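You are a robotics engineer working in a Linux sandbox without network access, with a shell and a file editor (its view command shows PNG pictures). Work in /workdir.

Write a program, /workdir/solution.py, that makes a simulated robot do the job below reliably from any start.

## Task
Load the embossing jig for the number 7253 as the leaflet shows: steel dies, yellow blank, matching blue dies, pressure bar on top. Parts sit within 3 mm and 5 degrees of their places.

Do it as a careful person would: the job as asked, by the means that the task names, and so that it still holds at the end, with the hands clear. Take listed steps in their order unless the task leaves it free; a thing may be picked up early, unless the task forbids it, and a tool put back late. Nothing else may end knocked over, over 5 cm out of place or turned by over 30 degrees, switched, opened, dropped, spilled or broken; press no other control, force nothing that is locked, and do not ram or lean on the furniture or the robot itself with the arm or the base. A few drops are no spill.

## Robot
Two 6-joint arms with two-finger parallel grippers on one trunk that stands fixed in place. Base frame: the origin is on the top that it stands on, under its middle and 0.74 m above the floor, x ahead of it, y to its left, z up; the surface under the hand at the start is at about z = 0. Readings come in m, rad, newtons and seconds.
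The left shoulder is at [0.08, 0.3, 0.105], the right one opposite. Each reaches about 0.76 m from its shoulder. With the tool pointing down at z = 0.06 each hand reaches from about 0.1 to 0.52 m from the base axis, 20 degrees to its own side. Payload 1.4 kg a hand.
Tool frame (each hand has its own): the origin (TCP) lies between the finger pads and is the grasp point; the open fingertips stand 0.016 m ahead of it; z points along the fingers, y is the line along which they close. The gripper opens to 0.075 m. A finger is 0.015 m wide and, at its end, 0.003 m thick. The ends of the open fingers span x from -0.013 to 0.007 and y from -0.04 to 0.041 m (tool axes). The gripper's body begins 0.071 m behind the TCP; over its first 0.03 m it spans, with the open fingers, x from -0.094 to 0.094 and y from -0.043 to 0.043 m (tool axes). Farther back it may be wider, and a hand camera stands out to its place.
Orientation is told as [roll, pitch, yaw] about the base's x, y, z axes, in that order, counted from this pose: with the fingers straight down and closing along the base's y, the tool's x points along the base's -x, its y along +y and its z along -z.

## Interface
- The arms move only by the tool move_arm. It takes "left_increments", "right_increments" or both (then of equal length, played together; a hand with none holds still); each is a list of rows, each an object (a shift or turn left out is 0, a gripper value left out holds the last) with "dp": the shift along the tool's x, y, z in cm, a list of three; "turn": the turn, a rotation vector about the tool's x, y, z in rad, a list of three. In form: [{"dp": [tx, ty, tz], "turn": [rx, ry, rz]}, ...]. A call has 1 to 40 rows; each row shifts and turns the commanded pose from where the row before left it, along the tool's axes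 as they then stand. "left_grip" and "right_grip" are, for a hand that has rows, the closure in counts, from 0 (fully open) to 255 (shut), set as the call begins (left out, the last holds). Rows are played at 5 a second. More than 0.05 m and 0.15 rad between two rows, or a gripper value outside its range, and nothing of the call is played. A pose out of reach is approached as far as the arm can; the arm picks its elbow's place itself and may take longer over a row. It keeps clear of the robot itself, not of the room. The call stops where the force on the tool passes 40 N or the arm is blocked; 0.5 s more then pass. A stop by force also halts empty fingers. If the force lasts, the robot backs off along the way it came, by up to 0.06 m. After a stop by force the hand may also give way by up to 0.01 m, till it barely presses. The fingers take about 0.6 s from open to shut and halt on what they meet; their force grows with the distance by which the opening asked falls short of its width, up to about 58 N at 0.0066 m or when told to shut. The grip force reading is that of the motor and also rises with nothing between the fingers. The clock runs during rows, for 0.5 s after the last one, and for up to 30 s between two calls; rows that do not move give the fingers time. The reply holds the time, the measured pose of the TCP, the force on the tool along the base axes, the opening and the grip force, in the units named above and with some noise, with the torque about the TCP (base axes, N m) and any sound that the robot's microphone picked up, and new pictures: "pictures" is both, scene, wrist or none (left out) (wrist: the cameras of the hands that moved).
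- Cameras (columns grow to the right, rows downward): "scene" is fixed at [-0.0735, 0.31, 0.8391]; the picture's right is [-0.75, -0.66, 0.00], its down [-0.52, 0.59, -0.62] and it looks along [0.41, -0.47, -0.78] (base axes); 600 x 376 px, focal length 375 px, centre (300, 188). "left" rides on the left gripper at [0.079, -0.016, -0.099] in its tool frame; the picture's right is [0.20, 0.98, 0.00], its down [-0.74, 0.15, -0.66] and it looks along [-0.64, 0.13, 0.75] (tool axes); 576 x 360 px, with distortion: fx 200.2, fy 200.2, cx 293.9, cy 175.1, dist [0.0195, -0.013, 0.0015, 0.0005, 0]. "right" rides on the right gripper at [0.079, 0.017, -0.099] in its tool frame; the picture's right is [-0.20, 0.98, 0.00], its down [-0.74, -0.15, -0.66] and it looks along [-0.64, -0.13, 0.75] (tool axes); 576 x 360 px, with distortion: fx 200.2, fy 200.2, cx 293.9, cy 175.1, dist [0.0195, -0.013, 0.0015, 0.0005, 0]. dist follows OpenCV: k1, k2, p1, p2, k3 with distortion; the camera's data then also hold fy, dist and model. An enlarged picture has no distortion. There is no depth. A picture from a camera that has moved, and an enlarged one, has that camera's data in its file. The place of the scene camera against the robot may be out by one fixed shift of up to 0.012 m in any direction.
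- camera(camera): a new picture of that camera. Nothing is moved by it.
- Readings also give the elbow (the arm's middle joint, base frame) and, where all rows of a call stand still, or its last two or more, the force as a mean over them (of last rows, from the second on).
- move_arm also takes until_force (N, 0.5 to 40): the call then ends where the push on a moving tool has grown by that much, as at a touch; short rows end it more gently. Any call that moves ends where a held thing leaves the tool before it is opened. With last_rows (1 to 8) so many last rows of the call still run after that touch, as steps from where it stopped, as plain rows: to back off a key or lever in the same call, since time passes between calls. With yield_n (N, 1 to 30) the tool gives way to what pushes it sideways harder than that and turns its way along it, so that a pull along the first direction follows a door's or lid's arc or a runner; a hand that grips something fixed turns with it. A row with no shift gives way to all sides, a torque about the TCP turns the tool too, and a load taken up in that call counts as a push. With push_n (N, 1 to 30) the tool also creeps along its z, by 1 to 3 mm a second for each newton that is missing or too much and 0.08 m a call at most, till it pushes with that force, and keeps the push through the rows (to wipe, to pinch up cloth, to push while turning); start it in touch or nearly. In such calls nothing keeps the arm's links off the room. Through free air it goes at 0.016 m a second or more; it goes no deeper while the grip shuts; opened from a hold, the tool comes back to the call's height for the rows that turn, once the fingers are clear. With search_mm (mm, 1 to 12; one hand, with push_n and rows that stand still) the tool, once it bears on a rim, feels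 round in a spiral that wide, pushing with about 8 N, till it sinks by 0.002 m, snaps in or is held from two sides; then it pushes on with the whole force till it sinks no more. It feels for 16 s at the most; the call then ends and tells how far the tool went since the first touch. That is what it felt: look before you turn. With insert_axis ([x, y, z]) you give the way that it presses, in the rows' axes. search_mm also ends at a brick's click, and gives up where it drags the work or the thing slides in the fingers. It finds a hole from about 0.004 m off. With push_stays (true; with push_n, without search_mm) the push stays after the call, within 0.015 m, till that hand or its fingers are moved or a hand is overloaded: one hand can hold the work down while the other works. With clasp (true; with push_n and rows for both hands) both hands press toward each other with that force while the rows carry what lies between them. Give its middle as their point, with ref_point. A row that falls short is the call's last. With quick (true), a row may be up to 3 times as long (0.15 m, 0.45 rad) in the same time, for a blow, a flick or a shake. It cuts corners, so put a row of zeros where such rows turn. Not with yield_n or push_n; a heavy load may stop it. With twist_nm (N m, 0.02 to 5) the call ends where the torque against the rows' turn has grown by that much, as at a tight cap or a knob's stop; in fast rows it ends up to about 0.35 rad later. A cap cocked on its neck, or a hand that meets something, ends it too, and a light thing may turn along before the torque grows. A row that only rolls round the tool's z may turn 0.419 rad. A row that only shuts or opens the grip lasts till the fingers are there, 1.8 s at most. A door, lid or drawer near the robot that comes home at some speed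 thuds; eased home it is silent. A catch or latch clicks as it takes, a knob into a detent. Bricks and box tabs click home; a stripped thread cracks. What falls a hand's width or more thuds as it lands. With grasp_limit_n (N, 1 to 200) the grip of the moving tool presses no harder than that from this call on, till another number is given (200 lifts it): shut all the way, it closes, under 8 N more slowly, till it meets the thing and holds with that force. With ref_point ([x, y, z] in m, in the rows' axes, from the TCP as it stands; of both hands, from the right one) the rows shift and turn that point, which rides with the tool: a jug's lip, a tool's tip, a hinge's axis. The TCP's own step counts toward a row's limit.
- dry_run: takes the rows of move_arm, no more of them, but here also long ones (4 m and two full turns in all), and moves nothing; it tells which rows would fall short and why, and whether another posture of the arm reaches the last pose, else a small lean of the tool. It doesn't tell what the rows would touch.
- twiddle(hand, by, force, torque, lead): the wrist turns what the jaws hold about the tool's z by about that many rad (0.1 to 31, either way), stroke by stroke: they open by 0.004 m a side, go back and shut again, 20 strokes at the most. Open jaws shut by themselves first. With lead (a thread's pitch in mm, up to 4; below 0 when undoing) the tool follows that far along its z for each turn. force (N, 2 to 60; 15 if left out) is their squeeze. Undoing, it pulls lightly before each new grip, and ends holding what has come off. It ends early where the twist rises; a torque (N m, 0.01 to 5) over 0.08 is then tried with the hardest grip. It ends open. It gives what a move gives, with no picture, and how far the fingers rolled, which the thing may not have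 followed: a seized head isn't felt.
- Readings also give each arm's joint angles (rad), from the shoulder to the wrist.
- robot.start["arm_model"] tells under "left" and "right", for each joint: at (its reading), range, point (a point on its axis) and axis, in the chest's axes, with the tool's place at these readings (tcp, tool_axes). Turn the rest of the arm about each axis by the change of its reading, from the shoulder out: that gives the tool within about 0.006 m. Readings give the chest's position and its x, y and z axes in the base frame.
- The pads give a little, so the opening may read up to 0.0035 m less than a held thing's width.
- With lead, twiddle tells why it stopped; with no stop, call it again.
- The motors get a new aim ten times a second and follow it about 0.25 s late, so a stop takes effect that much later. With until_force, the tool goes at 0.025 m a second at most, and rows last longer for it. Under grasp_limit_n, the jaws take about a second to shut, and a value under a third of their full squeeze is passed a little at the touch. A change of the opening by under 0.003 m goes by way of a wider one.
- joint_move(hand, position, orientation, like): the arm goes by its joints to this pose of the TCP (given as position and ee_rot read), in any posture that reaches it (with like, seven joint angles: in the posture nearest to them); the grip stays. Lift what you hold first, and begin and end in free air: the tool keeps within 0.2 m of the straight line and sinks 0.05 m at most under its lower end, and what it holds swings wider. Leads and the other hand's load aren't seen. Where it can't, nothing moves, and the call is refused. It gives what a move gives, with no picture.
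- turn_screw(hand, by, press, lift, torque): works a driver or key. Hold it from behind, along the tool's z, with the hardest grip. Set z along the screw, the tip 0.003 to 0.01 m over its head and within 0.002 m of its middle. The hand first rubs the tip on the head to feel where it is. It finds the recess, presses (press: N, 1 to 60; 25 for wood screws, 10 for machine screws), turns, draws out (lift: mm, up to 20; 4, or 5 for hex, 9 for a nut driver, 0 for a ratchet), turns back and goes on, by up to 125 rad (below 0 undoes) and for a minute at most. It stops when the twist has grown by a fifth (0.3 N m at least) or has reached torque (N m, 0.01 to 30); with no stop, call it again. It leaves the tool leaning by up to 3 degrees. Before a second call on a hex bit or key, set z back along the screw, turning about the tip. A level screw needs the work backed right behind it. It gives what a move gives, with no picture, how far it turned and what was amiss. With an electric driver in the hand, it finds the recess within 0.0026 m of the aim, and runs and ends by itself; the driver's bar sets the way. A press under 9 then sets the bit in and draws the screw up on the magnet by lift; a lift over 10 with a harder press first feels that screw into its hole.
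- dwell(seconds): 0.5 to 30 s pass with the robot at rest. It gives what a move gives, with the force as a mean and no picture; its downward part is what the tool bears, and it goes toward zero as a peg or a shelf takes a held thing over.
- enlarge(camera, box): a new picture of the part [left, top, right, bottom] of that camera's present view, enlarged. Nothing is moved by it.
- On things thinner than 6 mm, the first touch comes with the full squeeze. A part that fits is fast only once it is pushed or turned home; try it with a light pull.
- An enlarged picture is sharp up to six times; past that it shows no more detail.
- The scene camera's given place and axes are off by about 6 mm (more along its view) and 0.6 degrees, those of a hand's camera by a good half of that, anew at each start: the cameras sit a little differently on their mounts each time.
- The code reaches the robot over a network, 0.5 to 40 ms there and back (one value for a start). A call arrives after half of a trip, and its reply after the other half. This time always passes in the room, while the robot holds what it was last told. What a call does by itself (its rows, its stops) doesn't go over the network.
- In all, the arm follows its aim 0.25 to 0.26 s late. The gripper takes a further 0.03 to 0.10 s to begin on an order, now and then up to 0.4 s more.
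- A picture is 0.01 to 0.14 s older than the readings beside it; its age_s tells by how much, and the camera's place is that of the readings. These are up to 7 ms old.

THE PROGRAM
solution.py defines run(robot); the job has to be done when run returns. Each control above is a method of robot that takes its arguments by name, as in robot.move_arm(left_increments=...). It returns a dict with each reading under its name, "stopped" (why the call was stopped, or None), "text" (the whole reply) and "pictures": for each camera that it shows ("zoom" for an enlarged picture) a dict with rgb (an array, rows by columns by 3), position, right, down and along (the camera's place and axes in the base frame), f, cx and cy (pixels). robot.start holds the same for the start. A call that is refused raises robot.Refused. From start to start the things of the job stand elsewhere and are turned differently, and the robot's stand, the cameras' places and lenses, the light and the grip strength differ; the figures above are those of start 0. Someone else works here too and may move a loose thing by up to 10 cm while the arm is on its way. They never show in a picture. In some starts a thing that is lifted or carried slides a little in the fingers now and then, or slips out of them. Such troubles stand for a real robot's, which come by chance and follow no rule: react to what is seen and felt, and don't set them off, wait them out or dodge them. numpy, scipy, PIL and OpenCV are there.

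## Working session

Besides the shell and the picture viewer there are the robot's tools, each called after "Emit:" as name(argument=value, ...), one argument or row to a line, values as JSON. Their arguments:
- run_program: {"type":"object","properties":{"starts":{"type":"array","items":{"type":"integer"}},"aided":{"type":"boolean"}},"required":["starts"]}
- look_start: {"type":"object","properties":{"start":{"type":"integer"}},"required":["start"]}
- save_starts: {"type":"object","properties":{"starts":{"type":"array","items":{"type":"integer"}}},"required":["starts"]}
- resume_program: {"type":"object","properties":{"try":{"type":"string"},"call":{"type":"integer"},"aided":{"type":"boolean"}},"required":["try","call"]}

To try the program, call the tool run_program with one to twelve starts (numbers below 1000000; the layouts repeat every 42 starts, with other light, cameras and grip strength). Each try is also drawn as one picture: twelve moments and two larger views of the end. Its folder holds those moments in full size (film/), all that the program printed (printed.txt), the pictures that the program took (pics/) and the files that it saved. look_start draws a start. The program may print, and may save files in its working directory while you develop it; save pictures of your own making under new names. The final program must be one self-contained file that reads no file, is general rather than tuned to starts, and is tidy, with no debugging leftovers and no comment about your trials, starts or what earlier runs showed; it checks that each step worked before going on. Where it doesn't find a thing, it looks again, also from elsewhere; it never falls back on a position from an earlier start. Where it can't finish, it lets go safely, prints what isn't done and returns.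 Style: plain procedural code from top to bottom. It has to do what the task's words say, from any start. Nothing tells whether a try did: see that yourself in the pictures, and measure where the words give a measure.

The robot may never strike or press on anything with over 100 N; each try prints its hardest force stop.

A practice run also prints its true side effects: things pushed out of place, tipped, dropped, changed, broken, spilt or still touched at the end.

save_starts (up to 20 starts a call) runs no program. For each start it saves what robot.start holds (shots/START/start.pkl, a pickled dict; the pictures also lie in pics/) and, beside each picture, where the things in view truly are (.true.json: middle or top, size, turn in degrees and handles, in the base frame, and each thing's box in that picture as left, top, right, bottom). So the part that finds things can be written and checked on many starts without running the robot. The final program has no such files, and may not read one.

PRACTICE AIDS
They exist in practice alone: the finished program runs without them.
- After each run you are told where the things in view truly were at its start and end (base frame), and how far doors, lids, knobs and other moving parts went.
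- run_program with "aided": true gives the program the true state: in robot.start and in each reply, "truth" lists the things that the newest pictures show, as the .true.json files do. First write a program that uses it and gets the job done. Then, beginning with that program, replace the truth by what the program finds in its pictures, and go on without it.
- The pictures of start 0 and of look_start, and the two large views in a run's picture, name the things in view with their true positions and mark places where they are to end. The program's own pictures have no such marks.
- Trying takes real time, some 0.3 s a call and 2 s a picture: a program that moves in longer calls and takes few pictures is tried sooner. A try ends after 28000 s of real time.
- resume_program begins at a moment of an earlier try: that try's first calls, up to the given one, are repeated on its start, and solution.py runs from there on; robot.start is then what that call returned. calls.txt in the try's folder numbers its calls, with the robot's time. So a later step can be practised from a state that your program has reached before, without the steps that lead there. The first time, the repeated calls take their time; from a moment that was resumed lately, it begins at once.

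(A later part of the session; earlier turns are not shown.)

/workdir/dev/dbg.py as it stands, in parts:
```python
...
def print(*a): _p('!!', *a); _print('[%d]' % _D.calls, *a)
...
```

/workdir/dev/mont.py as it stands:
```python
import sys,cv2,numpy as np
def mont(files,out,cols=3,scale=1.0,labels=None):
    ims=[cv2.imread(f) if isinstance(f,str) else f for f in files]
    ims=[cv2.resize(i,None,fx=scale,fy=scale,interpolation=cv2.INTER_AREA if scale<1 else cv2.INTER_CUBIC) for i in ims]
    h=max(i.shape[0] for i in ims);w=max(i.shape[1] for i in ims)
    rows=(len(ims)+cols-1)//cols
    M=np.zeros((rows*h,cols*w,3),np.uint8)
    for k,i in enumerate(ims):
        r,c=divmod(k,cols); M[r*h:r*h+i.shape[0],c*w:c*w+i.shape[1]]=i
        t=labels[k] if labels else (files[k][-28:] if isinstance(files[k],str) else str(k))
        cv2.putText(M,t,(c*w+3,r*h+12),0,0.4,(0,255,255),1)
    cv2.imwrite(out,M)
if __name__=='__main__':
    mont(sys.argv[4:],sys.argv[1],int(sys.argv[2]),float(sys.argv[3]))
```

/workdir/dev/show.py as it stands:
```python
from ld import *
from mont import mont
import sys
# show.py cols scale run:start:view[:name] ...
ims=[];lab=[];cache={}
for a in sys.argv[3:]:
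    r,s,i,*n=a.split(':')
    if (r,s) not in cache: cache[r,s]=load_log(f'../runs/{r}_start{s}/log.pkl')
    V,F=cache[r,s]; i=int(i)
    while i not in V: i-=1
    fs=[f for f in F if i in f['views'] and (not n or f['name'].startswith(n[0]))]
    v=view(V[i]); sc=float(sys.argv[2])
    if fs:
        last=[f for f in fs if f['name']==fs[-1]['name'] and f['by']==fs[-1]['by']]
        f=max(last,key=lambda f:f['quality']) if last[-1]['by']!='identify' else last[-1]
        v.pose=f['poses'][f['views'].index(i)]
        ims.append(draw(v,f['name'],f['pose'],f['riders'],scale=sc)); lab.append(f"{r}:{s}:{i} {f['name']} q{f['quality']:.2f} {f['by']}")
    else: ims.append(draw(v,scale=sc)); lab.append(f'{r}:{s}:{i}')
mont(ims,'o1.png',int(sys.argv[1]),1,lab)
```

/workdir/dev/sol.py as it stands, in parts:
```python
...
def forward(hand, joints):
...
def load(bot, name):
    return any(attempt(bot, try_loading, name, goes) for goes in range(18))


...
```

```bash
cd /workdir/runs; sed -n '/LOAD blue 7/,$p' 040_start62/dbg.txt | cut -c1-330 | head -36; cd ../dev; python - <<'E'
from ld import *
L=pickle.load(open(f'../runs/040_start62/log.pkl','rb'))
for k,d in L:
    if k=='move' and 545<=d['id']<=570:
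        print(d['id'],d['by'],d['rows'],'cmd',1000*forward(d['hand'],d['cmd'])[:3,3],'read',1000*forward(d['hand'],d['q'])[:3,3],np.degrees(d['q']),'F',np.array(d['F']),'w%.1f'%(1000*d['w']))
E
```

```text
[541  762] === LOAD blue 7 call 541
[542  763] GRASP blue 7 right cost 5.0 span 32 z-axis [ 19.5 -34.2 -91.9] at [ 175.4 -278.8    0. ] r[0. 0.] y-113.3
[544  767]  sight [ 179.  -275.5    1.7] r[-0.  0.] y-113.0 TRUE[181 -276 z0 y-113 t0] tool [ 1.8 -1.  58.8] q0.96
[549  770]  sight [ 179.4 -274.8    1.7] r[-0.  0.] y-112.9 TRUE[181 -276 z0 y-113 t0] tool [-0.9  1.5 38.9] q0.93
[554  773]  sight [ 179.5 -275.     1.5] r[-0.  0.] y-113.0 TRUE[181 -276 z0 y-113 t0] tool [-2.6  1.  22.1] q0.91
[557  777] !! The blue 7 has slipped out of the fingers.
[561  790]  NEAR right blue 7 [ 176.  -285.9    2.1] r[-0.5  1.3] y-119.9 tilt 1 TRUE[178 -287 z0 y-120 t0] q0.56
[562  792] MOVE None ['right hand out of reach, approached as far as the arm can: row 1 (row 1: joint 4 at its end (1 is at the shoulder); short by 0.008 m and 0.0 rad)']
[562  792] !! The right arm has not got to its goal.
[563  793]  anchor right  [-0.5  0.6 72.5] [  0.1  -0.9 -10.7  11.7   0.   -0.2] lift
[564  794] MOVE None ['right hand out of reach, approached as far as the arm can: row 1 (row 1: joint 4 at its end (1 is at the shoulder); short by 0.007 m and 0.0 rad)']
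[564  794] !! The right arm has not got to its goal.
[565  795]  anchor right  [ 1.5  0.9 70.4] [  0.2  -0.6 -10.6  11.2  -0.   -0. ] lift
[566  795] MOVE None ['right hand out of reach, approached as far as the arm can: row 1 (row 1: joint 4 at its end (1 is at the shoulder); short by 0.008 m and 0.017 rad)']
[566  795] !! The right arm has not got to its goal.
[567  797]  anchor right  [ 1.7  0.4 70.5] [  0.   -0.7 -10.6  11.2   0.   -0. ] lift
[568  797] MOVE None ['right hand out of reach, approached as far as the arm can: row 1 (row 1: joint 4 at its end (1 is at the shoulder); short by 0.008 m and 0.0 rad)']
[568  797] !! The right arm has not got to its goal.
[569  799]  anchor right  [ 1.3  0.1 70.6] [ -0.   -0.7 -10.6  11.2  -0.    0. ] lift
[570  799] MOVE None ['right hand out of reach, approached as far as the arm can: row 1 (row 1: joint 4 at its end (1 is at the shoulder); short by 0.008 m and 0.0 rad)']
[570  799] !! The right arm has not got to its goal.
[571  800]  anchor right  [ 1.4  0.2 70.6] [  0.   -0.6 -10.6  11.2   0.   -0. ] lift
[572  801] MOVE None ['right hand out of reach, approached as far as the arm can: row 1 (row 1: joint 4 at its end (1 is at the shoulder); short by 0.008 m and 0.0 rad)']
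[572  801] !! The right arm has not got to its goal.
[573  802]  anchor right  [ 1.4  0.2 70.6] [  0.   -0.6 -10.6  11.2   0.   -0. ] lift
[574  802] MOVE None ['right hand out of reach, approached as far as the arm can: row 1 (row 1: joint 4 at its end (1 is at the shoulder); short by 0.008 m and 0.0 rad)']
[574  802] !! The right arm has not got to its goal.
[575  804]  anchor right  [ 1.4  0.2 70.6] [  0.   -0.6 -10.6  11.2   0.   -0. ] lift
[576  805] MOVE None ['right hand out of reach, approached as far as the arm can: row 1 (row 1: joint 4 at its end (1 is at the shoulder); short by 0.008 m and 0.0 rad)']
[576  805] !! The right arm has not got to its goal.
[577  806]  anchor right  [ 1.4  0.2 70.6] [  0.   -0.6 -10.6  11.2   0.   -0. ] lift
[578  806] MOVE None ['right hand out of reach, approached as far as the arm can: row 1 (row 1: joint 4 at its end (1 is at the shoulder); short by 0.008 m and 0.0 rad)']
[578  806] !! The right arm has not got to its goal.
[579  808]  anchor right  [ 1.4  0.2 70.6] [  0.   -0.6 -10.6  11.2   0.   -0. ] lift
[580  808] MOVE None ['right hand out of reach, approached as far as the arm can: row 1 (row 1: joint 4 at its end (1 is at the shoulder); short by 0.008 m and 0.0 rad)']
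[580  808] !! The right arm has not got to its goal.
545 lower 2 cmd [ 180.9 -273.1   59. ] read [ 179.7 -274.8   60.6] [  3.5   0.3 127.5  75.3  -0.4 -25.5] F [-0.3 -1.  -0.8] w45.2
546 lower 2 cmd [ 178.6 -272.4   52.7] read [ 180.2 -273.7   55.7] [  3.7   0.9 128.1  74.   -0.2 -25.6] F [-0.1 -0.8  0.6] w45.2
547 lower 2 cmd [ 178.4 -272.4   47.2] read [ 179.9 -273.5   49.9] [  3.8   1.6 129.   72.6  -0.2 -25.7] F [-0.4 -0.6  1. ] w45.2
548 lower 2 cmd [ 178.4 -272.7   42.4] read [ 180.3 -273.9   44.8] [  3.6   2.3 129.6  71.4  -0.1 -25.5] F [-1.   0.2  0.8] w45.2
550 lower 2 cmd [ 178.5 -271.4   38.1] read [ 180.1 -273.4   40. ] [  3.7   2.6 130.4  70.1  -0.1 -25.6] F [-0.1 -0.8  0.5] w45.2
551 lower 2 cmd [ 178.7 -271.3   34.3] read [ 179.7 -273.4   36.9] [  3.8   3.1 130.8  69.4  -0.1 -25.6] F [ 0.4 -0.3  1.1] w45.2
552 lower 2 cmd [ 179.1 -270.9   29.7] read [ 181.5 -272.3   32.6] [  4.3   4.  130.9  68.3  -0.2 -25.8] F [-1.  -1.2  0.6] w45.2
553 lower 2 cmd [ 178.3 -271.4   25.3] read [ 180.7 -272.3   27.8] [  4.1   4.5 131.7  67.1  -0.  -25.8] F [-0.6  1.   0. ] w45.2
555 pick 5 cmd [ 178.3 -271.4   25.3] read [ 180.8 -272.3   27.7] [  4.    4.5 131.7  67.    0.  -25.7] F [0.7 1.1 2.1] w31.4
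556 lift 8 cmd [ 183.3 -270.9   56.8] read [ 182.1 -272.2   54.5] [  4.1   1.2 128.   73.6  -0.  -25.7] F [-0.1  0.3 -0.9] w0.0
557 check_hold 5 cmd [ 183.3 -270.9   56.8] read [ 182.1 -272.    54.8] [  4.2   1.1 127.9  73.7  -0.  -25.7] F [ 0.3 -0.8 -0.5] w39.1
558 lift 11 cmd [ 182.8 -270.7  116.8] read [ 182.5 -271.3  111.7] [  4.4  -2.9 118.3  87.4   0.  -25.9] F [ 0.6  0.6 -0.9] w39.1
562 lift 11 cmd [ 182.3 -270.6  184.5] read [ 182.8 -271.2  112. ] [  4.4  -3.  118.2  87.4   0.1 -25.8] F [ 0.9 -1.2 -0.5] w39.1
564 lift 11 cmd [ 184.2 -270.8  182.6] read [ 182.7 -271.7  112.2] [  4.1  -3.  118.2  87.4   0.1 -25.8] F [-0.1 -0.3 -0.5] w39.1
566 lift 11 cmd [ 184.1 -271.5  182.8] read [ 182.4 -271.9  112.3] [  4.1  -3.  118.2  87.5   0.  -25.8] F [-0.8 -0.9 -0.6] w39.1
568 lift 11 cmd [ 183.8 -271.7  182.9] read [ 182.5 -271.8  112.3] [  4.2  -2.9 118.1  87.5   0.  -25.8] F [ 0.2  0.  -0.2] w39.1
570 lift 11 cmd [ 183.9 -271.6  182.9] read [ 182.5 -271.8  112.3] [  4.2  -2.9 118.1  87.5   0.  -25.8] F [ 0.4 -0.8 -0.6] w39.1
```

View /workdir/runs/040_start62/film.png

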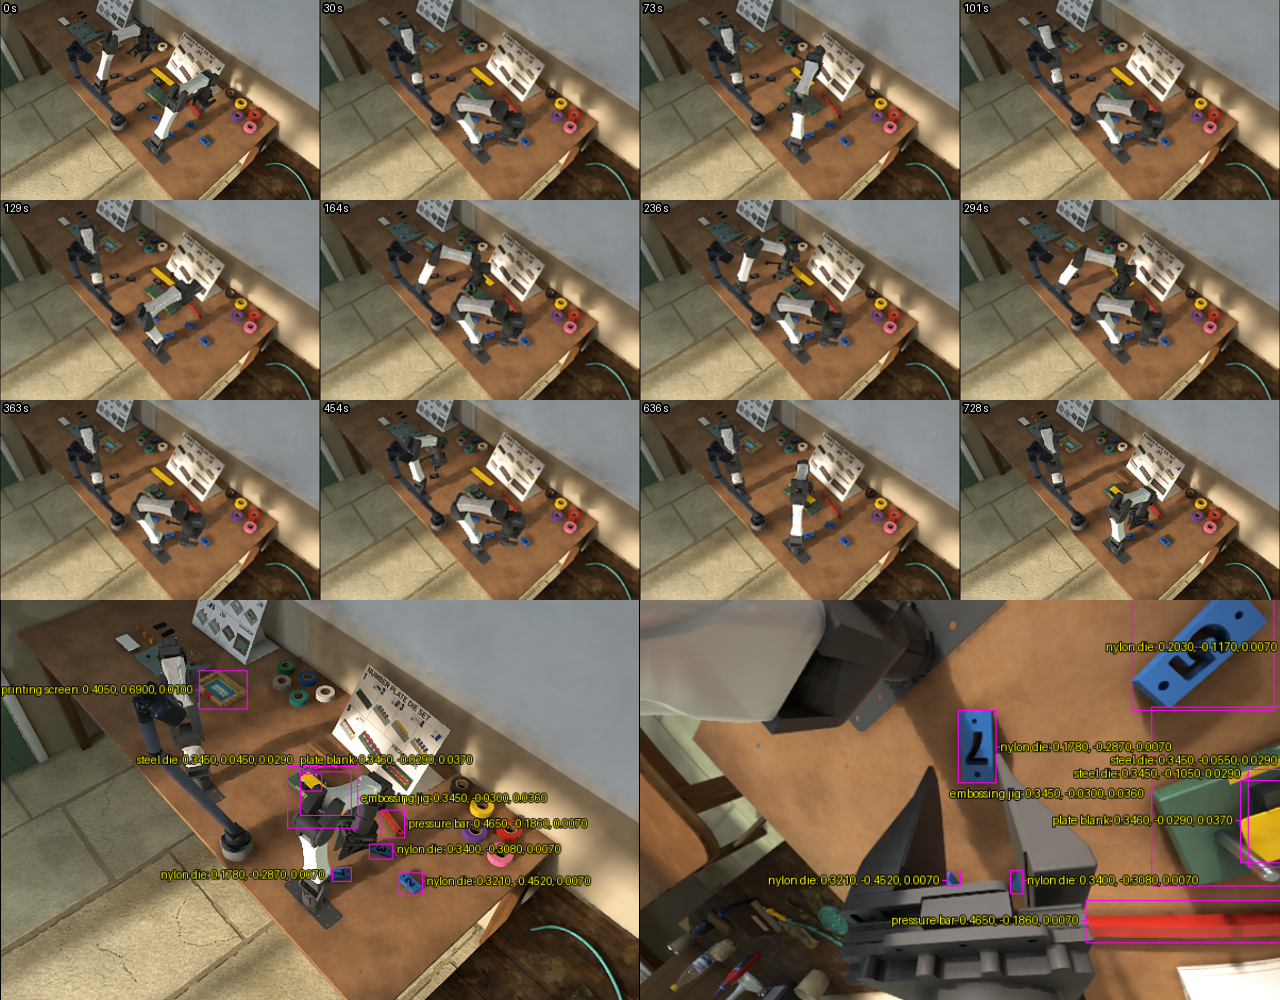

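```bash
cd /workdir/runs; for s in 53 55 56; do echo == $s; sed -n '/DROP blank/,$p' 040_start$s/dbg.txt | grep -v anchor | cut -c1-190 | head -24; done
```

```text
== 53
[368  553] DROP blank [459.9 220.9  92.6] r[0.3 0.3] y137.2
[369  555] !! Test drop.
[370  556] !! The blank has slipped out of the fingers.
[377  567]  NEAR left blank [511.9 179.4  12.9] r[20.2 21.5] y137.3 tilt 31 TRUE[506 176 z0 y-133 t31] q0.82
[378  568] GRASP blank left cost 5.4 span 45 z-axis [ -8.6 -57.4 -81.5] at [511.9 179.4  12.9] r[20.2 21.5] y137.3
[381  575]  sight [508.1 175.9  12.3] r[18.6 21.9] y135.7 TRUE[506 176 z0 y-133 t31] tool [ 59.7 -32.3  58.3] q0.96
[383  578]  sight [508.7 174.3  14.3] r[19.2 22.5] y136.2 TRUE[506 176 z0 y-133 t31] tool [ 16.4 -40.1  35.9] q1.00
[388  582]  sight [509.8 175.7  13.7] r[19.  22.7] y136.8 TRUE[507 175 z0 y-132 t31] tool [  5.1 -44.8  32.4] q1.00
[395  588]  sight [509.4 175.6  11.8] r[18.1 22.5] y136.4 TRUE[507 175 z0 y-132 t31] tool [  3.2 -47.8  31.6] q1.00
[403  596]  sight [510.1 175.6  12.7] r[18.5 22.3] y136.8 TRUE[507 175 z0 y-132 t31] tool [  3.2 -49.3  29.9] q1.00
[409  602]  sight [509.2 175.7  12.2] r[18.2 22.5] y136.4 TRUE[507 175 z0 y-132 t31] tool [  3.1 -49.1  29.1] q1.00
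[409  602] !! The fingers have not got down beside the blank.
[410  604] !! The left arm has not got to its goal.
[412  605] GRASP blank left cost 5.4 span 45 z-axis [ -8.6 -57.4 -81.5] at [509.2 175.7  12.2] r[18.2 22.5] y136.4
[414  607]  sight [508.9 176.7  14.7] r[16.9 22.2] y134.4 TRUE[506 176 z0 y-133 t32] tool [ 54.7 -26.5  52.6] q1.00
[416  609]  sight [510.2 177.2  16.9] r[17.7 23. ] y135.5 TRUE[506 176 z0 y-133 t32] tool [  8.6 -38.   39.9] q0.97
[421  613]  sight [510.6 176.4  16.7] r[17.8 22.6] y135.9 TRUE[506 176 z0 y-133 t32] tool [  2.2 -46.8  30. ] q0.97
[427  619]  sight [510.3 175.5  14.5] r[16.7 22.2] y136.2 TRUE[507 175 z0 y-132 t30] tool [  3.4 -48.4  28.8] q1.00
[433  623]  sight [510.5 175.   13.6] r[16.3 22.8] y136.1 TRUE[507 175 z0 y-132 t30] tool [  3.9 -48.3  28.3] q0.95
[440  629]  sight [509.9 175.6  14.1] r[16.4 21.8] y136.1 TRUE[507 175 z0 y-132 t30] tool [  1.  -48.3  29.7] q1.00
[440  629] !! The fingers have not got down beside the blank.
[442  631] GRASP blank left cost 5.4 span 45 z-axis [ -8.6 -57.4 -81.5] at [509.9 175.6  14.1] r[16.4 21.8] y136.1
[445  634]  sight [504.6 180.1  10.7] r[12.7 13.8] y132.6 TRUE[507 175 z0 y-132 t30] tool [ 35.3 -35.4  67.8] q0.57
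[447  636]  sight [510.9 178.   16.2] r[14.1 21.5] y135.9 TRUE[507 175 z0 y-132 t30] tool [  6.8 -38.7  40.1] q0.95
== 55
[323  486] DROP blank [387.4   5.5  93.3] r[-0.5 -0.3] y3.5
[324  487] !! Test drop.
[325  489] !! The blank has slipped out of the fingers.
[328  495]  NEAR left blank [417.9  42.9   8.3] r[ 0.5 27.4] y0.8 tilt 29 TRUE[413 48 z0 y-90 t29] q0.73
[330  496] GRASP blank left cost 4.8 span 45 z-axis [  9.2 -46.9 -87.8] at [417.9  42.9   8.3] r[ 0.5 27.4] y0.8
[332  499]  sight [415.3  52.2  11.5] r[-0.2 29. ] y0.8 TRUE[413 48 z0 y-90 t29] tool [-72.4 109.4  44.1] q0.93
[332  500] !! The left arm has no clear way.
[333  501] MOVE None ['left hand out of reach, approached as far as the arm can: row 14 (row 14: joint 4 at its end (1 is at the shoulder); short by 0.008 m and 0.0 rad)']
[333  501] !! The left arm has not got to its goal.
[335  502] GRASP blank left cost 4.8 span 45 z-axis [  9.2 -46.9 -87.8] at [415.3  52.2  11.5] r[-0.2 29. ] y0.8
[337  505]  sight [415.5  51.   11.2] r[-0.4 28.4] y0.9 TRUE[413 48 z0 y-90 t29] tool [-97.  128.4  34.5] q1.00
[339  507]  sight [414.7  50.2   9.7] r[-0.5 28.3] y-0.3 TRUE[413 48 z0 y-90 t29] tool [-10.6  65.2  36.7] q1.00
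[343  510]  sight [414.8  50.1  10. ] r[-0.6 28.3] y-0.2 TRUE[413 48 z0 y-90 t29] tool [ 0.3 55.4 24.9] q0.99
[347  513]  sight [414.5  49.5   9.3] r[-0.6 28.2] y-0.3 TRUE[413 48 z0 y-90 t29] tool [-0.5 56.2 16.1] q0.97
[350  515]  sight [414.2  48.8   8.3] r[-0.4 28.1] y-0.2 TRUE[413 48 z0 y-90 t29] tool [-0.3 56.6 16.4] q0.95
[353  517]  sight [413.7  49.3   7.8] r[-0.4 28.4] y-0.3 TRUE[413 48 z0 y-90 t29] tool [-0.4 55.9 16.1] q0.98
[353  517] !! The fingers have not got down beside the blank.
[356  520] GRASP blank left cost 4.8 span 45 z-axis [  9.2 -46.9 -87.8] at [413.7  49.3   7.8] r[-0.4 28.4] y-0.3
[358  522]  sight [416.1  50.4  11. ] r[-0.6 28.2] y0.6 TRUE[413 48 z0 y-90 t29] tool [-82.5 120.8  36. ] q0.97
[360  524]  sight [414.6  49.9   9.4] r[-0.6 28.2] y-0.2 TRUE[413 48 z0 y-90 t29] tool [-12.1  65.   41.8] q0.97
[361  525] MOVE None ['left hand out of reach, approached as far as the arm can: row 2 (row 2: joint 4 at its end (1 is at the shoulder); short by 0.006 m and 0.017 rad)']
[366  528]  sight [414.4  48.8   9.2] r[-0.6 26.1] y-0.2 TRUE[413 48 z0 y-90 t29] tool [ 1.3 57.8 25.8] q0.96
[371  533]  sight [415.7  53.8   9.6] r[-0.5 29.3] y-0.3 TRUE[413 48 z0 y-90 t29] tool [-3.3 49.7 14. ] q0.94
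[374  535]  sight [415.8  50.5   7.2] r[-0.5 26.1] y0.1 TRUE[413 48 z0 y-90 t29] tool [-2.7 56.  16.7] q0.95
== 56
[419  598] DROP blank [396.7  33.8  86.4] r[-0.4 -0.4] y1.6
[420  600] !! Test drop.
[421  600] !! The blank has slipped out of the fingers.
[426  608]  NEAR left blank [418.8  80.6   8.8] r[  1.9 -24.1] y5.7 tilt 25 TRUE[417 77 z0 y-85 t25] q0.87
[427  609] GRASP blank left cost 3.5 span 45 z-axis [ -9.8 -34.2 -93.5] at [418.8  80.6   8.8] r[  1.9 -24.1] y5.7
[429  611]  sight [419.8  80.3   9.3] r[  2.4 -24. ] y5.8 TRUE[417 77 z0 y-85 t25] tool [32.9 94.4 66.6] q0.92
[431  613]  sight [418.6  78.7   9. ] r[  2.3 -24.4] y5.6 TRUE[417 77 z0 y-85 t25] tool [ 2.8 57.  44.2] q0.78
[436  616]  sight [419.5  79.9   8.8] r[  2.4 -24.2] y5.9 TRUE[417 77 z0 y-85 t25] tool [ 0.7 53.5 30.8] q0.79
[443  625]  sight [418.9  78.    7.1] r[  2.5 -24.1] y5.5 TRUE[417 77 z0 y-85 t25] tool [ 1.  58.6 21.3] q0.76
[449  630]  sight [418.6  77.7   7.8] r[  2.4 -24.1] y5.5 TRUE[417 77 z0 y-85 t25] tool [ 0.9 59.3 21.5] q0.79
[455  636]  sight [418.5  77.7   7.8] r[  2.4 -24.1] y5.6 TRUE[417 77 z0 y-85 t25] tool [ 0.8 59.3 21.4] q0.78
[455  636] !! The fingers have not got down beside the blank.
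[458  639] GRASP blank left cost 8.5 span 45 z-axis [ -0.  -34.2 -94. ] at [418.5  77.7   7.8] r[  2.4 -24.1] y5.6
[460  640]  sight [419.9  81.1   9.4] r[  2.6 -24.2] y5.8 TRUE[417 77 z0 y-85 t25] tool [32.  88.2 71.4] q0.83
[462  642]  sight [418.5  78.9   9.3] r[  2.3 -24.3] y5.7 TRUE[417 77 z0 y-85 t25] tool [ 1.4 59.5 46.3] q0.74
[467  646]  sight [419.1  79.2   8.7] r[  2.3 -24.3] y5.8 TRUE[417 77 z0 y-85 t25] tool [-0.1 55.1 33.5] q0.74
[475  654]  sight [418.9  78.7   8. ] r[  2.5 -24.2] y5.7 TRUE[417 77 z0 y-85 t25] tool [ 0.2 57.3 26.7] q0.78
[482  660]  sight [419.1  77.8   7.1] r[  2.5 -24.2] y5.8 TRUE[417 77 z0 y-85 t25] tool [-0.1 58.4 25.4] q0.75
[488  666]  sight [418.8  78.    7.6] r[  2.4 -24.2] y5.8 TRUE[417 77 z0 y-85 t25] tool [-0.1 59.2 25.7] q0.75
[488  666] !! The fingers have not got down beside the blank.
[491  669] GRASP blank left cost 4.8 span 45 z-axis [ -9.2 -46.9 -87.8] at [418.8  78.    7.6] r[  2.4 -24.2] y5.8
[493  671]  sight [419.7  80.6   8.8] r[  2.5 -24.1] y5.7 TRUE[417 77 z0 y-85 t25] tool [37.2 99.8 67. ] q0.80
[495  673]  sight [418.7  78.5   8.5] r[  2.3 -24.2] y5.6 TRUE[417 77 z0 y-85 t25] tool [ 3.8 58.7 43. ] q0.79
[500  676]  sight [419.2  79.1   8.7] r[  2.3 -24.1] y5.8 TRUE[417 77 z0 y-85 t25] tool [-1.2 55.2 24.7] q0.74
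```

```bash
cd /workdir/dev; python show.py 3 1 040:53:385 040:53:409 040:55:340 040:55:353 040:56:435 040:56:455
```

```text
(no output)
```

View /workdir/dev/o1.png

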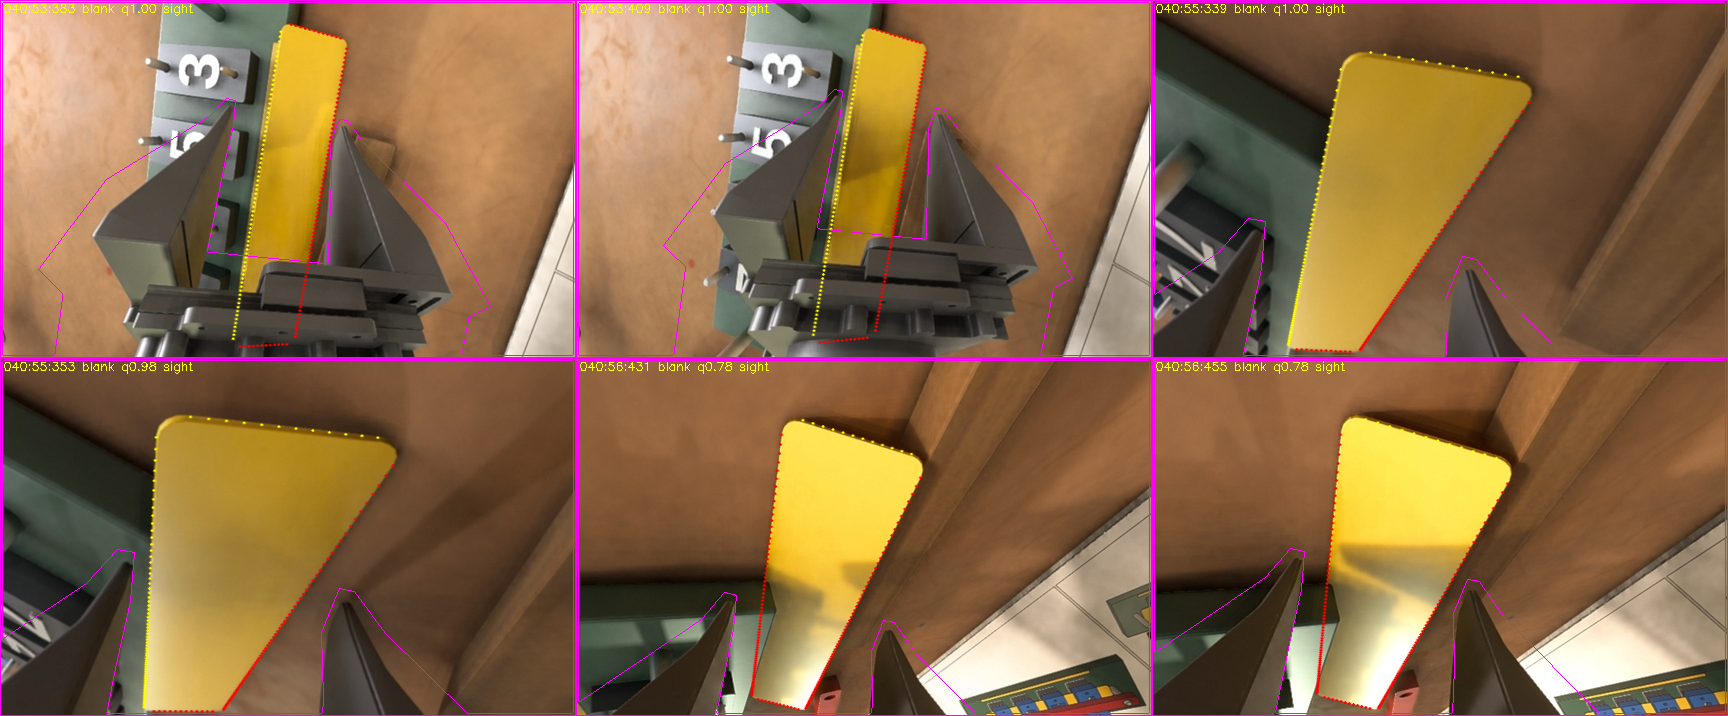

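```bash
cd /workdir/runs; for s in 61 64; do echo == $s; sed -n '/DROP bar/,$p' 040_start$s/dbg.txt | grep -v anchor | cut -c1-170 | head -32; done; echo == 63;  sed -n '/DROP bar/,$p' 040_start63/dbg.txt | grep -v anchor | cut -c1-170 | grep -v " sight" | head -42
```

```text
== 61
[768 1074] DROP bar [ 213.6 -206.7   95. ] r[ 0.8 -1.1] y178.1
[769 1075] !! Test drop.
[770 1076] !! The bar has slipped out of the fingers.
[796 1123] GRASP bar right cost 1.5 span 18 z-axis [   0.    0. -100.] at [ 282.  -171.4    0. ] r[0. 0.] y175.7
[798 1128] !! The bar does not lie where it was seen.
[802 1132] GRASP bar right cost 3.2 span 18 z-axis [  0.   17.4 -98.5] at [ 287.8 -187.4    0. ] r[-0. -0.] y175.8
[804 1134] !! The bar does not lie where it was seen.
[809 1139] GRASP bar right cost 1.5 span 18 z-axis [ -0.  -34.2 -94. ] at [ 283.4 -229.2    0. ] r[-0. -0.] y175.8
[811 1142] !! The bar does not lie where it was seen.
[815 1147] GRASP bar right cost 4.0 span 18 z-axis [  0.   34.2 -94. ] at [ 283.3 -231.5    0. ] r[-0. -0.] y175.6
[817 1150] !! The bar does not lie where it was seen.
[822 1156] GRASP bar right cost 0.4 span 18 z-axis [ -0.  -17.4 -98.5] at [ 281.4 -243.4    0. ] r[-0. -0.] y175.8
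[824 1159] !! The bar does not lie where it was seen.
[828 1164] GRASP bar right cost 1.5 span 18 z-axis [   0.    0. -100.] at [ 284.4 -231.5    0. ] r[-0.  0.] y175.5
[830 1166] !! The bar does not lie where it was seen.
[834 1171] GRASP bar right cost 2.8 span 18 z-axis [ -0.  -46.9 -88.3] at [ 284.2 -230.1    0. ] r[0. 0.] y175.8
[836 1173] !! The bar does not lie where it was seen.
[840 1178] GRASP bar right cost 3.2 span 18 z-axis [  0.   17.4 -98.5] at [ 281.8 -233.8    0. ] r[-0.  0.] y175.5
[842 1181] !! The bar does not lie where it was seen.
[846 1187] GRASP bar right cost 1.5 span 18 z-axis [ -0.  -34.2 -94. ] at [ 282.5 -232.5    0. ] r[-0.  0.] y175.8
[848 1190] !! The bar does not lie where it was seen.
[852 1196] GRASP bar right cost 2.4 span 18 z-axis [-10.3 -17.4 -97.9] at [ 282.9 -232.5    0. ] r[-0.  0.] y175.4
[854 1199] !! The bar does not lie where it was seen.
[858 1206] GRASP bar right cost 2.4 span 18 z-axis [ 10.3 -17.4 -97.9] at [ 285.8 -213.4    0. ] r[0. 0.] y176.2
[860 1210] !! The bar does not lie where it was seen.
[864 1218] GRASP bar right cost 4.0 span 18 z-axis [  0.   34.2 -94. ] at [ 282.4 -233.8    0. ] r[ 0. -0.] y175.7
[866 1222] !! The bar does not lie where it was seen.
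[871 1231] GRASP bar right cost 0.4 span 18 z-axis [ -0.  -17.4 -98.5] at [ 281.6 -243.8    0. ] r[-0.  0.] y175.8
[873 1236] !! The bar does not lie where it was seen.
[877 1244] GRASP bar right cost 3.5 span 18 z-axis [  9.8 -34.2 -93.5] at [ 284.1 -231.7    0. ] r[-0.  0.] y175.5
[879 1248] !! The bar does not lie where it was seen.
[883 1256] GRASP bar right cost 3.5 span 18 z-axis [ -9.8 -34.2 -93.5] at [ 283.  -230.9    0. ] r[ 0. -0.] y175.4
== 64
[750 1019] DROP bar [347.1 -29.   88.5] r[-0.1  0.4] y-179.8
[751 1020] !! Test drop.
[752 1021] !! The bar has slipped out of the fingers.
[754 1023] DRAG bar left [-0.  43.7 29.4] shift [-73.9  30.6   0. ] at [331.8  95.2   0. ] r[-0. -0.] y0.3 gap -44
[759 1039] !! The bar does not lie where it was seen.
[767 1053]  NEAR right bar [323.9 -25.6  72.9] r[-0.1 57.3] y-43.4 tilt 88 TRUE[328 -30 z52 y-90 t90] q0.41
[770 1058] GRASP bar left cost 0.4 span 14 z-axis [ 98.5 -17.4  -0. ] at [323.9 -25.6  72.9] r[-0.1 57.3] y-43.4
[772 1066]  sight [325.  -22.7  63.9] r[-0.2 57.3] y-147.0 TRUE[328 -30 z52 y-90 t90] tool [-90.  110.5   6.8] q0.84
[774 1069]  sight [324.6 -25.5  61.5] r[-0.2 57.3] y-115.4 TRUE[328 -30 z52 y-90 t90] tool [-48.7   1.7   7.5] q0.94
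[777 1071]  sight [324.6 -27.7  60.8] r[-0.1 57.3] y-134.0 TRUE[328 -30 z52 y-90 t90] tool [-42.6   1.    7.2] q0.93
[785 1077]  sight [324.7 -28.3  60.7] r[-0.1 57.3] y-148.2 TRUE[328 -30 z52 y-90 t90] tool [-10.7   0.4   6.7] q0.85
[790 1091]  held [ 1.1 -6.9  8.8] n [ -0. 100.   0.] True w13.8
[795 1103]  held [-5.6 -9.5  0.4] n [  0. 100.  -0.] True w13.8
[804 1118]  aside
[808 1125] GRASP bar right cost 0.4 span 18 z-axis [  0.   17.4 -98.5] at [262.9 -30.    0. ] r[0. 0.] y0.3
[810 1131] !! The bar does not lie where it was seen.
[814 1138]  NEAR right bar [281.9 -27.7  10.9] r[ 1.2 57.3] y-6.6 tilt 90 TRUE[283 -27 z0 y-91 t90] q0.75
[814 1139] DRAG bar none at [281.9 -27.7  10.9] r[ 1.2 57.3] y-6.6 gap -2
[815 1140] GRASP bar right cost 5.5 span 14 z-axis [91.9 34.2 19.5] at [281.9 -27.7  10.9] r[ 1.2 57.3] y-6.6
[817 1142]  sight [282.5 -26.6   9.4] r[ 1.3 57.3] y-49.6 TRUE[283 -27 z0 y-91 t90] tool [ -81.9 -121.    13.4] q0.98
[819 1145]  sight [280.6 -25.8  12.3] r[ 1.3 57.3] y-43.8 TRUE[283 -27 z0 y-91 t90] tool [-41.9  -0.9   8.7] q0.88
[821 1146]  sight [280.8 -28.5  10. ] r[ 0.9 57.3] y-51.3 TRUE[283 -27 z0 y-91 t90] tool [-40.9   1.1   5.7] q0.94
[830 1162]  sight [280.9 -29.9   9.7] r[ 1.1 57.3] y-52.7 TRUE[283 -27 z0 y-91 t90] tool [-23.9   0.4   5. ] q0.99
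[836 1176]  sight [281.1 -30.    8.8] r[ 1.2 57.3] y-52.9 TRUE[283 -27 z0 y-91 t90] tool [-23.9   0.    5.2] q0.97
[841 1188]  sight [280.9 -30.6   8.4] r[ 1.2 57.3] y-52.2 TRUE[283 -27 z0 y-91 t90] tool [-23.9   0.9   5.3] q0.98
[841 1188] !! The fingers have not got down beside the bar.
[848 1205]  NEAR right bar [296.1 -28.3   9. ] r[ -1.4 -57.3] y99.6 tilt 90 TRUE[283 -27 z0 y-91 t90] q0.20
[848 1205] !! No hand can take the bar where it lies.
[848 1206] DRAG bar none at [296.1 -28.3   9. ] r[ -1.4 -57.3] y99.6 gap -2
[849 1207] GRASP bar right cost 8.5 span 14 z-axis [ 94.  -34.2  -0. ] at [296.1 -28.3   9. ] r[ -1.4 -57.3] y99.6
[851 1212]  sight [295.9 -27.    8.2] r[ -1.2 -57.3] y105.4 TRUE[283 -27 z0 y-91 t90] tool [-80.8 124.1   6.5] q0.99
[853 1216]  sight [295.2 -28.    8.9] r[ -1.  -57.3] y105.5 TRUE[283 -27 z0 y-91 t90] tool [-47.9  -0.1   4.9] q1.00
== 63
[1099 1527] DROP bar [346.  190.   94.8] r[ 0.  -0.6] y117.7
[1100 1529] !! Test drop.
[1101 1531] !! The bar has slipped out of the fingers.
[1108 1548] !! No hand can take the bar where it lies.
[1115 1568]  NEAR left bar [377.2 147.9   0. ] r[ 0. -0.] y114.0 tilt 0 TRUE[369 138 z0 y-156 t0] q0.57
[1116 1569] GRASP bar left cost 7.4 span 18 z-axis [ -0.  -17.4 -98.5] at [377.2 147.9   0. ] r[ 0. -0.] y114.0
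[1132 1592] MOVE stopped in row 5 (left hand): the held thing left the tool; the commanded pose is now the measured one ['stopped in row 5 (left hand): the held thing lef
[1132 1592] !! The left arm was stopped: stopped in row 5 (left hand): the held thing left the tool; the commanded pose is now the measured one.
[1133 1593] !! The bar has slipped out of the fingers.
[1137 1599] DRAG bar left [-0.   3.7 29.4] shift [  7.7 -18.5   0. ] at [373.2 144.9   0. ] r[-0. -0.] y114.7 gap 7
[1153 1626] DRAG bar left [-0.   3.7 29.4] shift [  7.7 -18.5   0. ] at [374.1 146.    0. ] r[ 0. -0.] y114.9 gap 7
[1170 1653] GRASP bar left cost 8.5 span 18 z-axis [   0.    0. -100.] at [375.1 146.1   0. ] r[-0. -0.] y115.0
[1185 1674] MOVE stopped in row 5 (left hand): the held thing left the tool; the commanded pose is now the measured one ['stopped in row 5 (left hand): the held thing lef
[1185 1674] !! The left arm was stopped: stopped in row 5 (left hand): the held thing left the tool; the commanded pose is now the measured one.
[1186 1676] !! The bar has slipped out of the fingers.
[1191 1683] DRAG bar left [-0.   3.7 29.4] shift [ -0. -35.   0.] at [372.1 150.8   0. ] r[-0.  0.] y115.1 gap 2
[1206 1708] DRAG bar left [-0.   3.7 29.4] shift [ -0. -35.   0.] at [372.5 151.    0. ] r[-0. -0.] y115.3 gap 2
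[1223 1734] GRASP bar left cost 7.4 span 18 z-axis [ -0.  -17.4 -98.5] at [372.7 151.3   0. ] r[ 0. -0.] y115.2
[1239 1755] MOVE stopped in row 6 (left hand): the held thing left the tool; the commanded pose is now the measured one ['stopped in row 6 (left hand): the held thing lef
[1239 1755] !! The left arm was stopped: stopped in row 6 (left hand): the held thing left the tool; the commanded pose is now the measured one.
[1240 1756] !! The bar has slipped out of the fingers.
[1244 1762] DRAG bar left [-0.   3.7 29.4] shift [ -0. -35.   0.] at [367.5 154.4   0. ] r[0. 0.] y114.5 gap -5
[1260 1780] DRAG bar left [-0.   3.7 29.4] shift [ -0. -35.   0.] at [369. 155.   0.] r[-0.  0.] y114.8 gap -4
[1277 1794] GRASP bar left cost 4.4 span 18 z-axis [ 20.5 -17.4 -96.3] at [368.8 154.7   0. ] r[-0.  0.] y114.9
[1297 1808]  held [ 7.  -0.6 23.2] n [-18.  -0. -98.] True w17.5
[1303 1814]  both z [74.  69.8] rel [ 0.5  9.  24.9] r[ 1.  -1.3] y-0.1 q 0.93 0.81 Fz -4 in [ 7.4 -0.5 23.5] TRUE[323 204 z80 y-152 t5]
[1307 1817]  both z [74.2 69.2] rel [ 0.7  9.2 24.7] r[ 1.2 -1.2] y-0.0 q 0.90 0.81 Fz -4 in [ 7.6 -0.5 23.7] TRUE[323 204 z80 y-152 t5]
[1314 1823]  both z [63.5 60.8] rel [-0.2  0.1 15.2] r[ 0.7 -0.1] y-0.1 q 0.92 0.81 Fz -0 in [ 7.5 -0.6 23. ] TRUE[331 208 z71 y-152 t6]
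[1321 1828]  both z [73.2 73. ] rel [ 1.8  0.3 26.1] r[0. 0.] y0.1 q 0.89 0.81 Fz -4 in [ 7.7 -0.6 23. ] TRUE[330 210 z81 y-152 t6]
[1329 1835]  both z [62.9 61.2] rel [-1.5 -1.3 15. ] r[0.4 0.1] y0.2 q 0.96 0.81 Fz 2 in [ 7.6 -0.7 22.6] TRUE[333 208 z71 y-152 t5]
[1336 1840]  both z [75.7 73.9] rel [ 1.7  3.1 27.8] r[0.4 0.1] y0.0 q 0.92 0.81 Fz -4 in [ 7.5 -0.7 22.8] TRUE[328 208 z83 y-152 t5]
[1345 1848]  both z [64.1 62. ] rel [-1.6  2.1 16.1] r[0.5 0.3] y-0.2 q 0.94 0.81 Fz 1 in [ 7.3 -0.9 21.8] TRUE[330 206 z71 y-152 t5]
[1352 1853]  both z [74.4 75.4] rel [-0.5 -1.  27.9] r[-0.2  0. ] y0.0 q 0.90 0.82 Fz -4 in [ 7.5 -0.9 21.9] TRUE[332 208 z81 y-152 t5]
[1361 1862]  both z [63.1 62.4] rel [ 0.1 -2.9 15.7] r[ 0.2 -0.1] y0.1 q 0.90 0.81 Fz 3 in [ 7.4 -1.  21.5] TRUE[333 210 z71 y-152 t4]
[1368 1867]  both z [73.5 72.6] rel [ 3.  -0.3 26. ] r[ 0.2 -0.3] y0.1 q 0.90 0.81 Fz -4 in [ 6.9 -1.  21.6] TRUE[329 210 z81 y-152 t4]
[1376 1874]  both z [63.2 63. ] rel [-0.9 -0.8 16.1] r[0.  0.1] y0.1 q 0.92 0.81 Fz 1 in [ 6.9 -1.1 21.3] TRUE[331 208 z71 y-152 t4]
[1383 1879]  both z [76.  74.7] rel [ 2.   0.8 28.3] r[ 0.3 -0. ] y0.0 q 0.91 0.81 Fz -4 in [ 6.3 -1.  21.6] TRUE[328 209 z83 y-152 t4]
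[1391 1887]  both z [69.1 68.7] rel [-0.6 -0.8 21.9] r[ 0.1 -0.1] y-0.1 q 0.93 1.00 Fz 3 in [ 4.9 -3.  15.9] TRUE[330 210 z71 y-152 t4]
[1399 1893]  both z [69.2 69.4] rel [ 1.6  0.4 22.3] r[-0. -0.] y0.1 q 0.96 0.81 Fz -4 in [ 5.5 -1.2 21.1] TRUE[328 209 z76 y-152 t4]
[1405 1899]  both z [63.4 63.6] rel [-1.2 -1.5 16.5] r[-0.   0.2] y0.2 q 0.93 0.81 Fz 3 in [ 5.5 -1.2 21.1] TRUE[330 207 z71 y-152 t4]
[1412 1905]  both z [74.7 72.9] rel [ 2.   5.2 26.8] r[ 0.4 -0. ] y0.1 q 0.90 0.81 Fz -4 in [ 4.5 -1.1 21.5] TRUE[322 207 z80 y-152 t3]
[1420 1912]  both z [67.9 69. ] rel [-2.7  4.4 21.4] r[-0.3  0.1] y-0.3 q 0.90 0.99 Fz 4 in [ 3.3 -2.9 16.5] TRUE[324 204 z71 y-152 t3]
```

```bash
cd /workdir/dev; python show.py 3 1 040:61:798 040:61:802 040:61:804 040:63:1130 040:63:1303 040:63:1302 040:64:808 040:64:754 040:64:817
```

```text
(no output)
```

View /workdir/dev/o1.png

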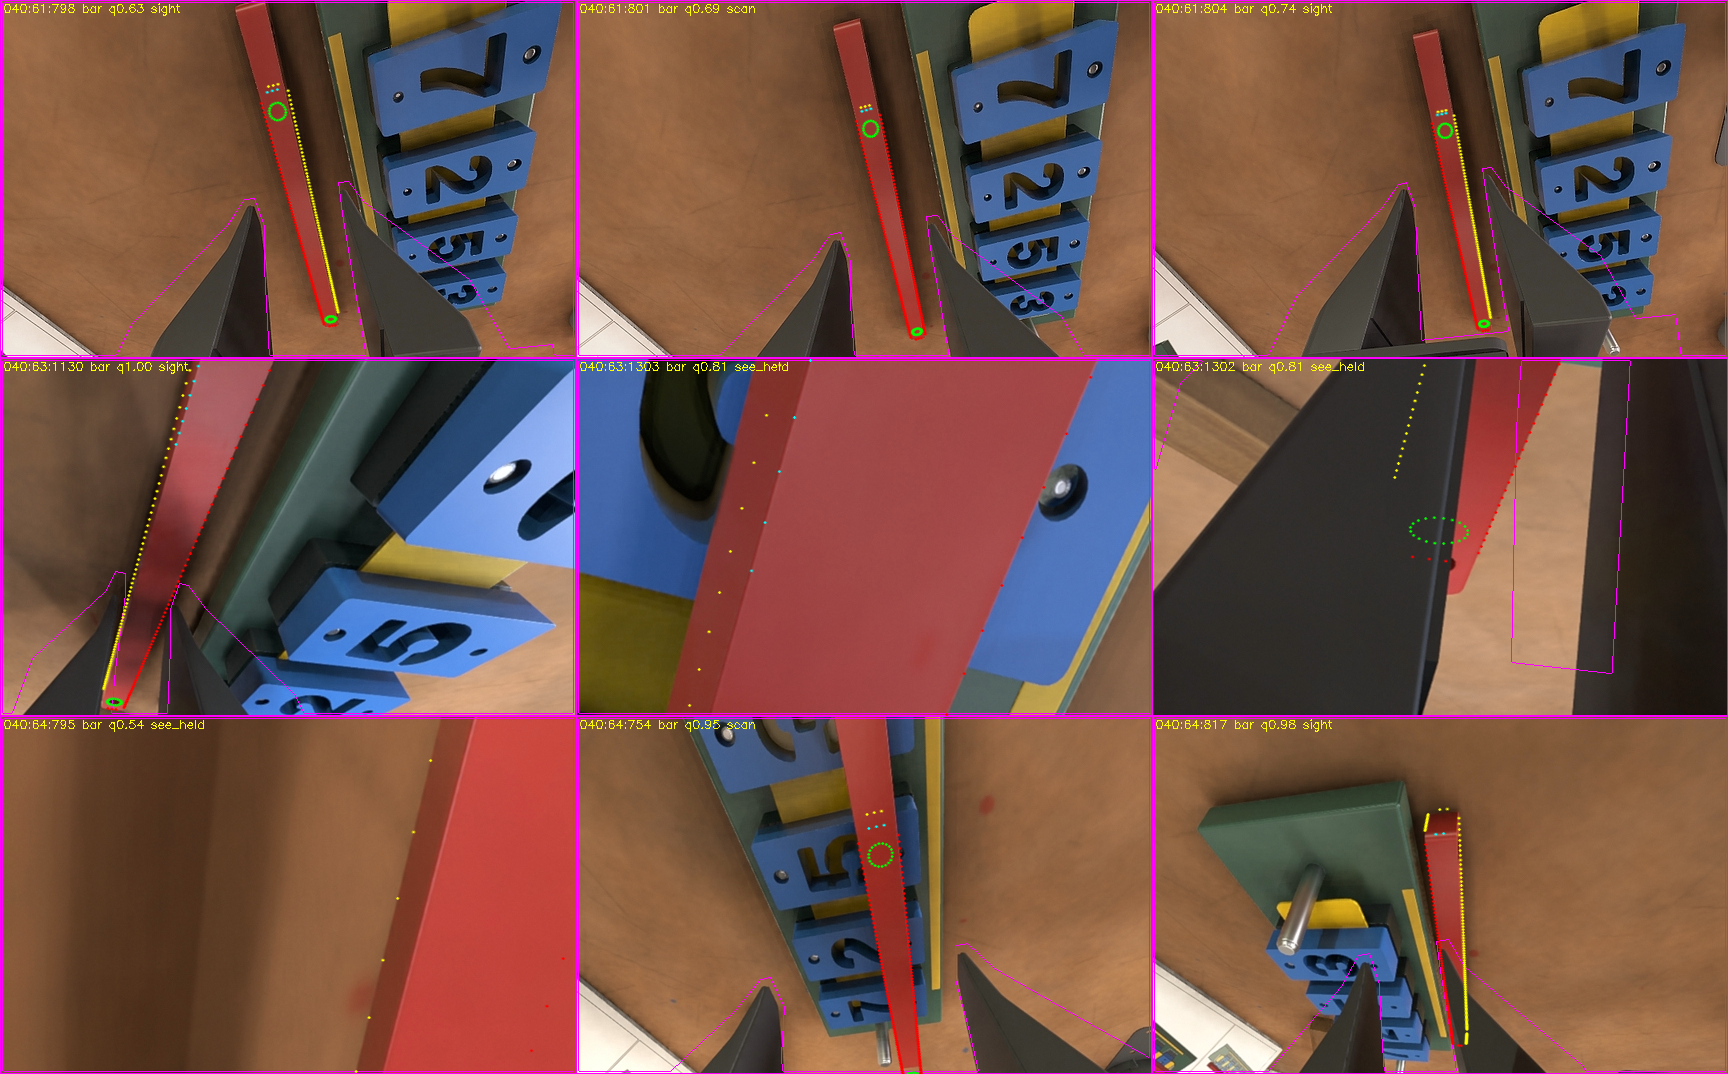

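```bash
cd /workdir/runs; python - <<'E'
import glob,re,collections
C=collections.Counter(); n=0
for d in sorted(glob.glob('0[234]*_start*')):
    try: L=open(d+'/dbg.txt').read().split('\n')
    except: continue
    if not any('survey found' in l for l in L): continue
    n+=1; out=[]; lifts=0; last=''
    for i,l in enumerate(L):
        if 'slipped out' in l and 'Test drop' not in L[i-1]:
            out.append(re.search('The (.*) has',l).group(1))
    for o in set(out): C[o]+=1
    if out: print(d,out[:5],len(out))
print(n,C)
E
```

```text
020_start10 ['steel 5'] 1
020_start3 ['steel 5', 'steel 5', 'steel 3', 'steel 3'] 4
021_start10 ['steel 7'] 1
021_start20 ['steel 7', 'steel 2', 'steel 2', 'steel 5', 'blank'] 5
021_start5 ['steel 7'] 1
030_start13 ['steel 3'] 1
030_start19 ['steel 7'] 1
030_start22 ['steel 5', 'blue 7'] 2
032_start19 ['steel 2', 'steel 3', 'blue 7'] 3
032_start29 ['steel 3'] 1
032_start3 ['steel 3'] 1
034_start10 ['blue 3'] 1
034_start20 ['steel 5', 'steel 5'] 2
034_start7 ['steel 7', 'steel 2', 'bar'] 3
035_start43 ['blank', 'blank', 'blue 3'] 3
035_start45 ['blank', 'blank'] 2
036_start42 ['steel 7', 'bar'] 2
036_start47 ['steel 3'] 1
036_start48 ['steel 7', 'blank', 'blank', 'blank', 'blank'] 15
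036_start49 ['steel 7', 'steel 5', 'blue 3'] 3
040_start59 ['steel 5', 'steel 3'] 2
040_start61 ['steel 5', 'steel 5'] 2
040_start62 ['steel 5', 'blue 7'] 2
040_start63 ['blank', 'bar', 'bar', 'bar'] 4
94 Counter({'steel 5': 9, 'steel 7': 8, 'steel 3': 7, 'blank': 5, 'steel 2': 3, 'blue 7': 3, 'blue 3': 3, 'bar': 3})
```

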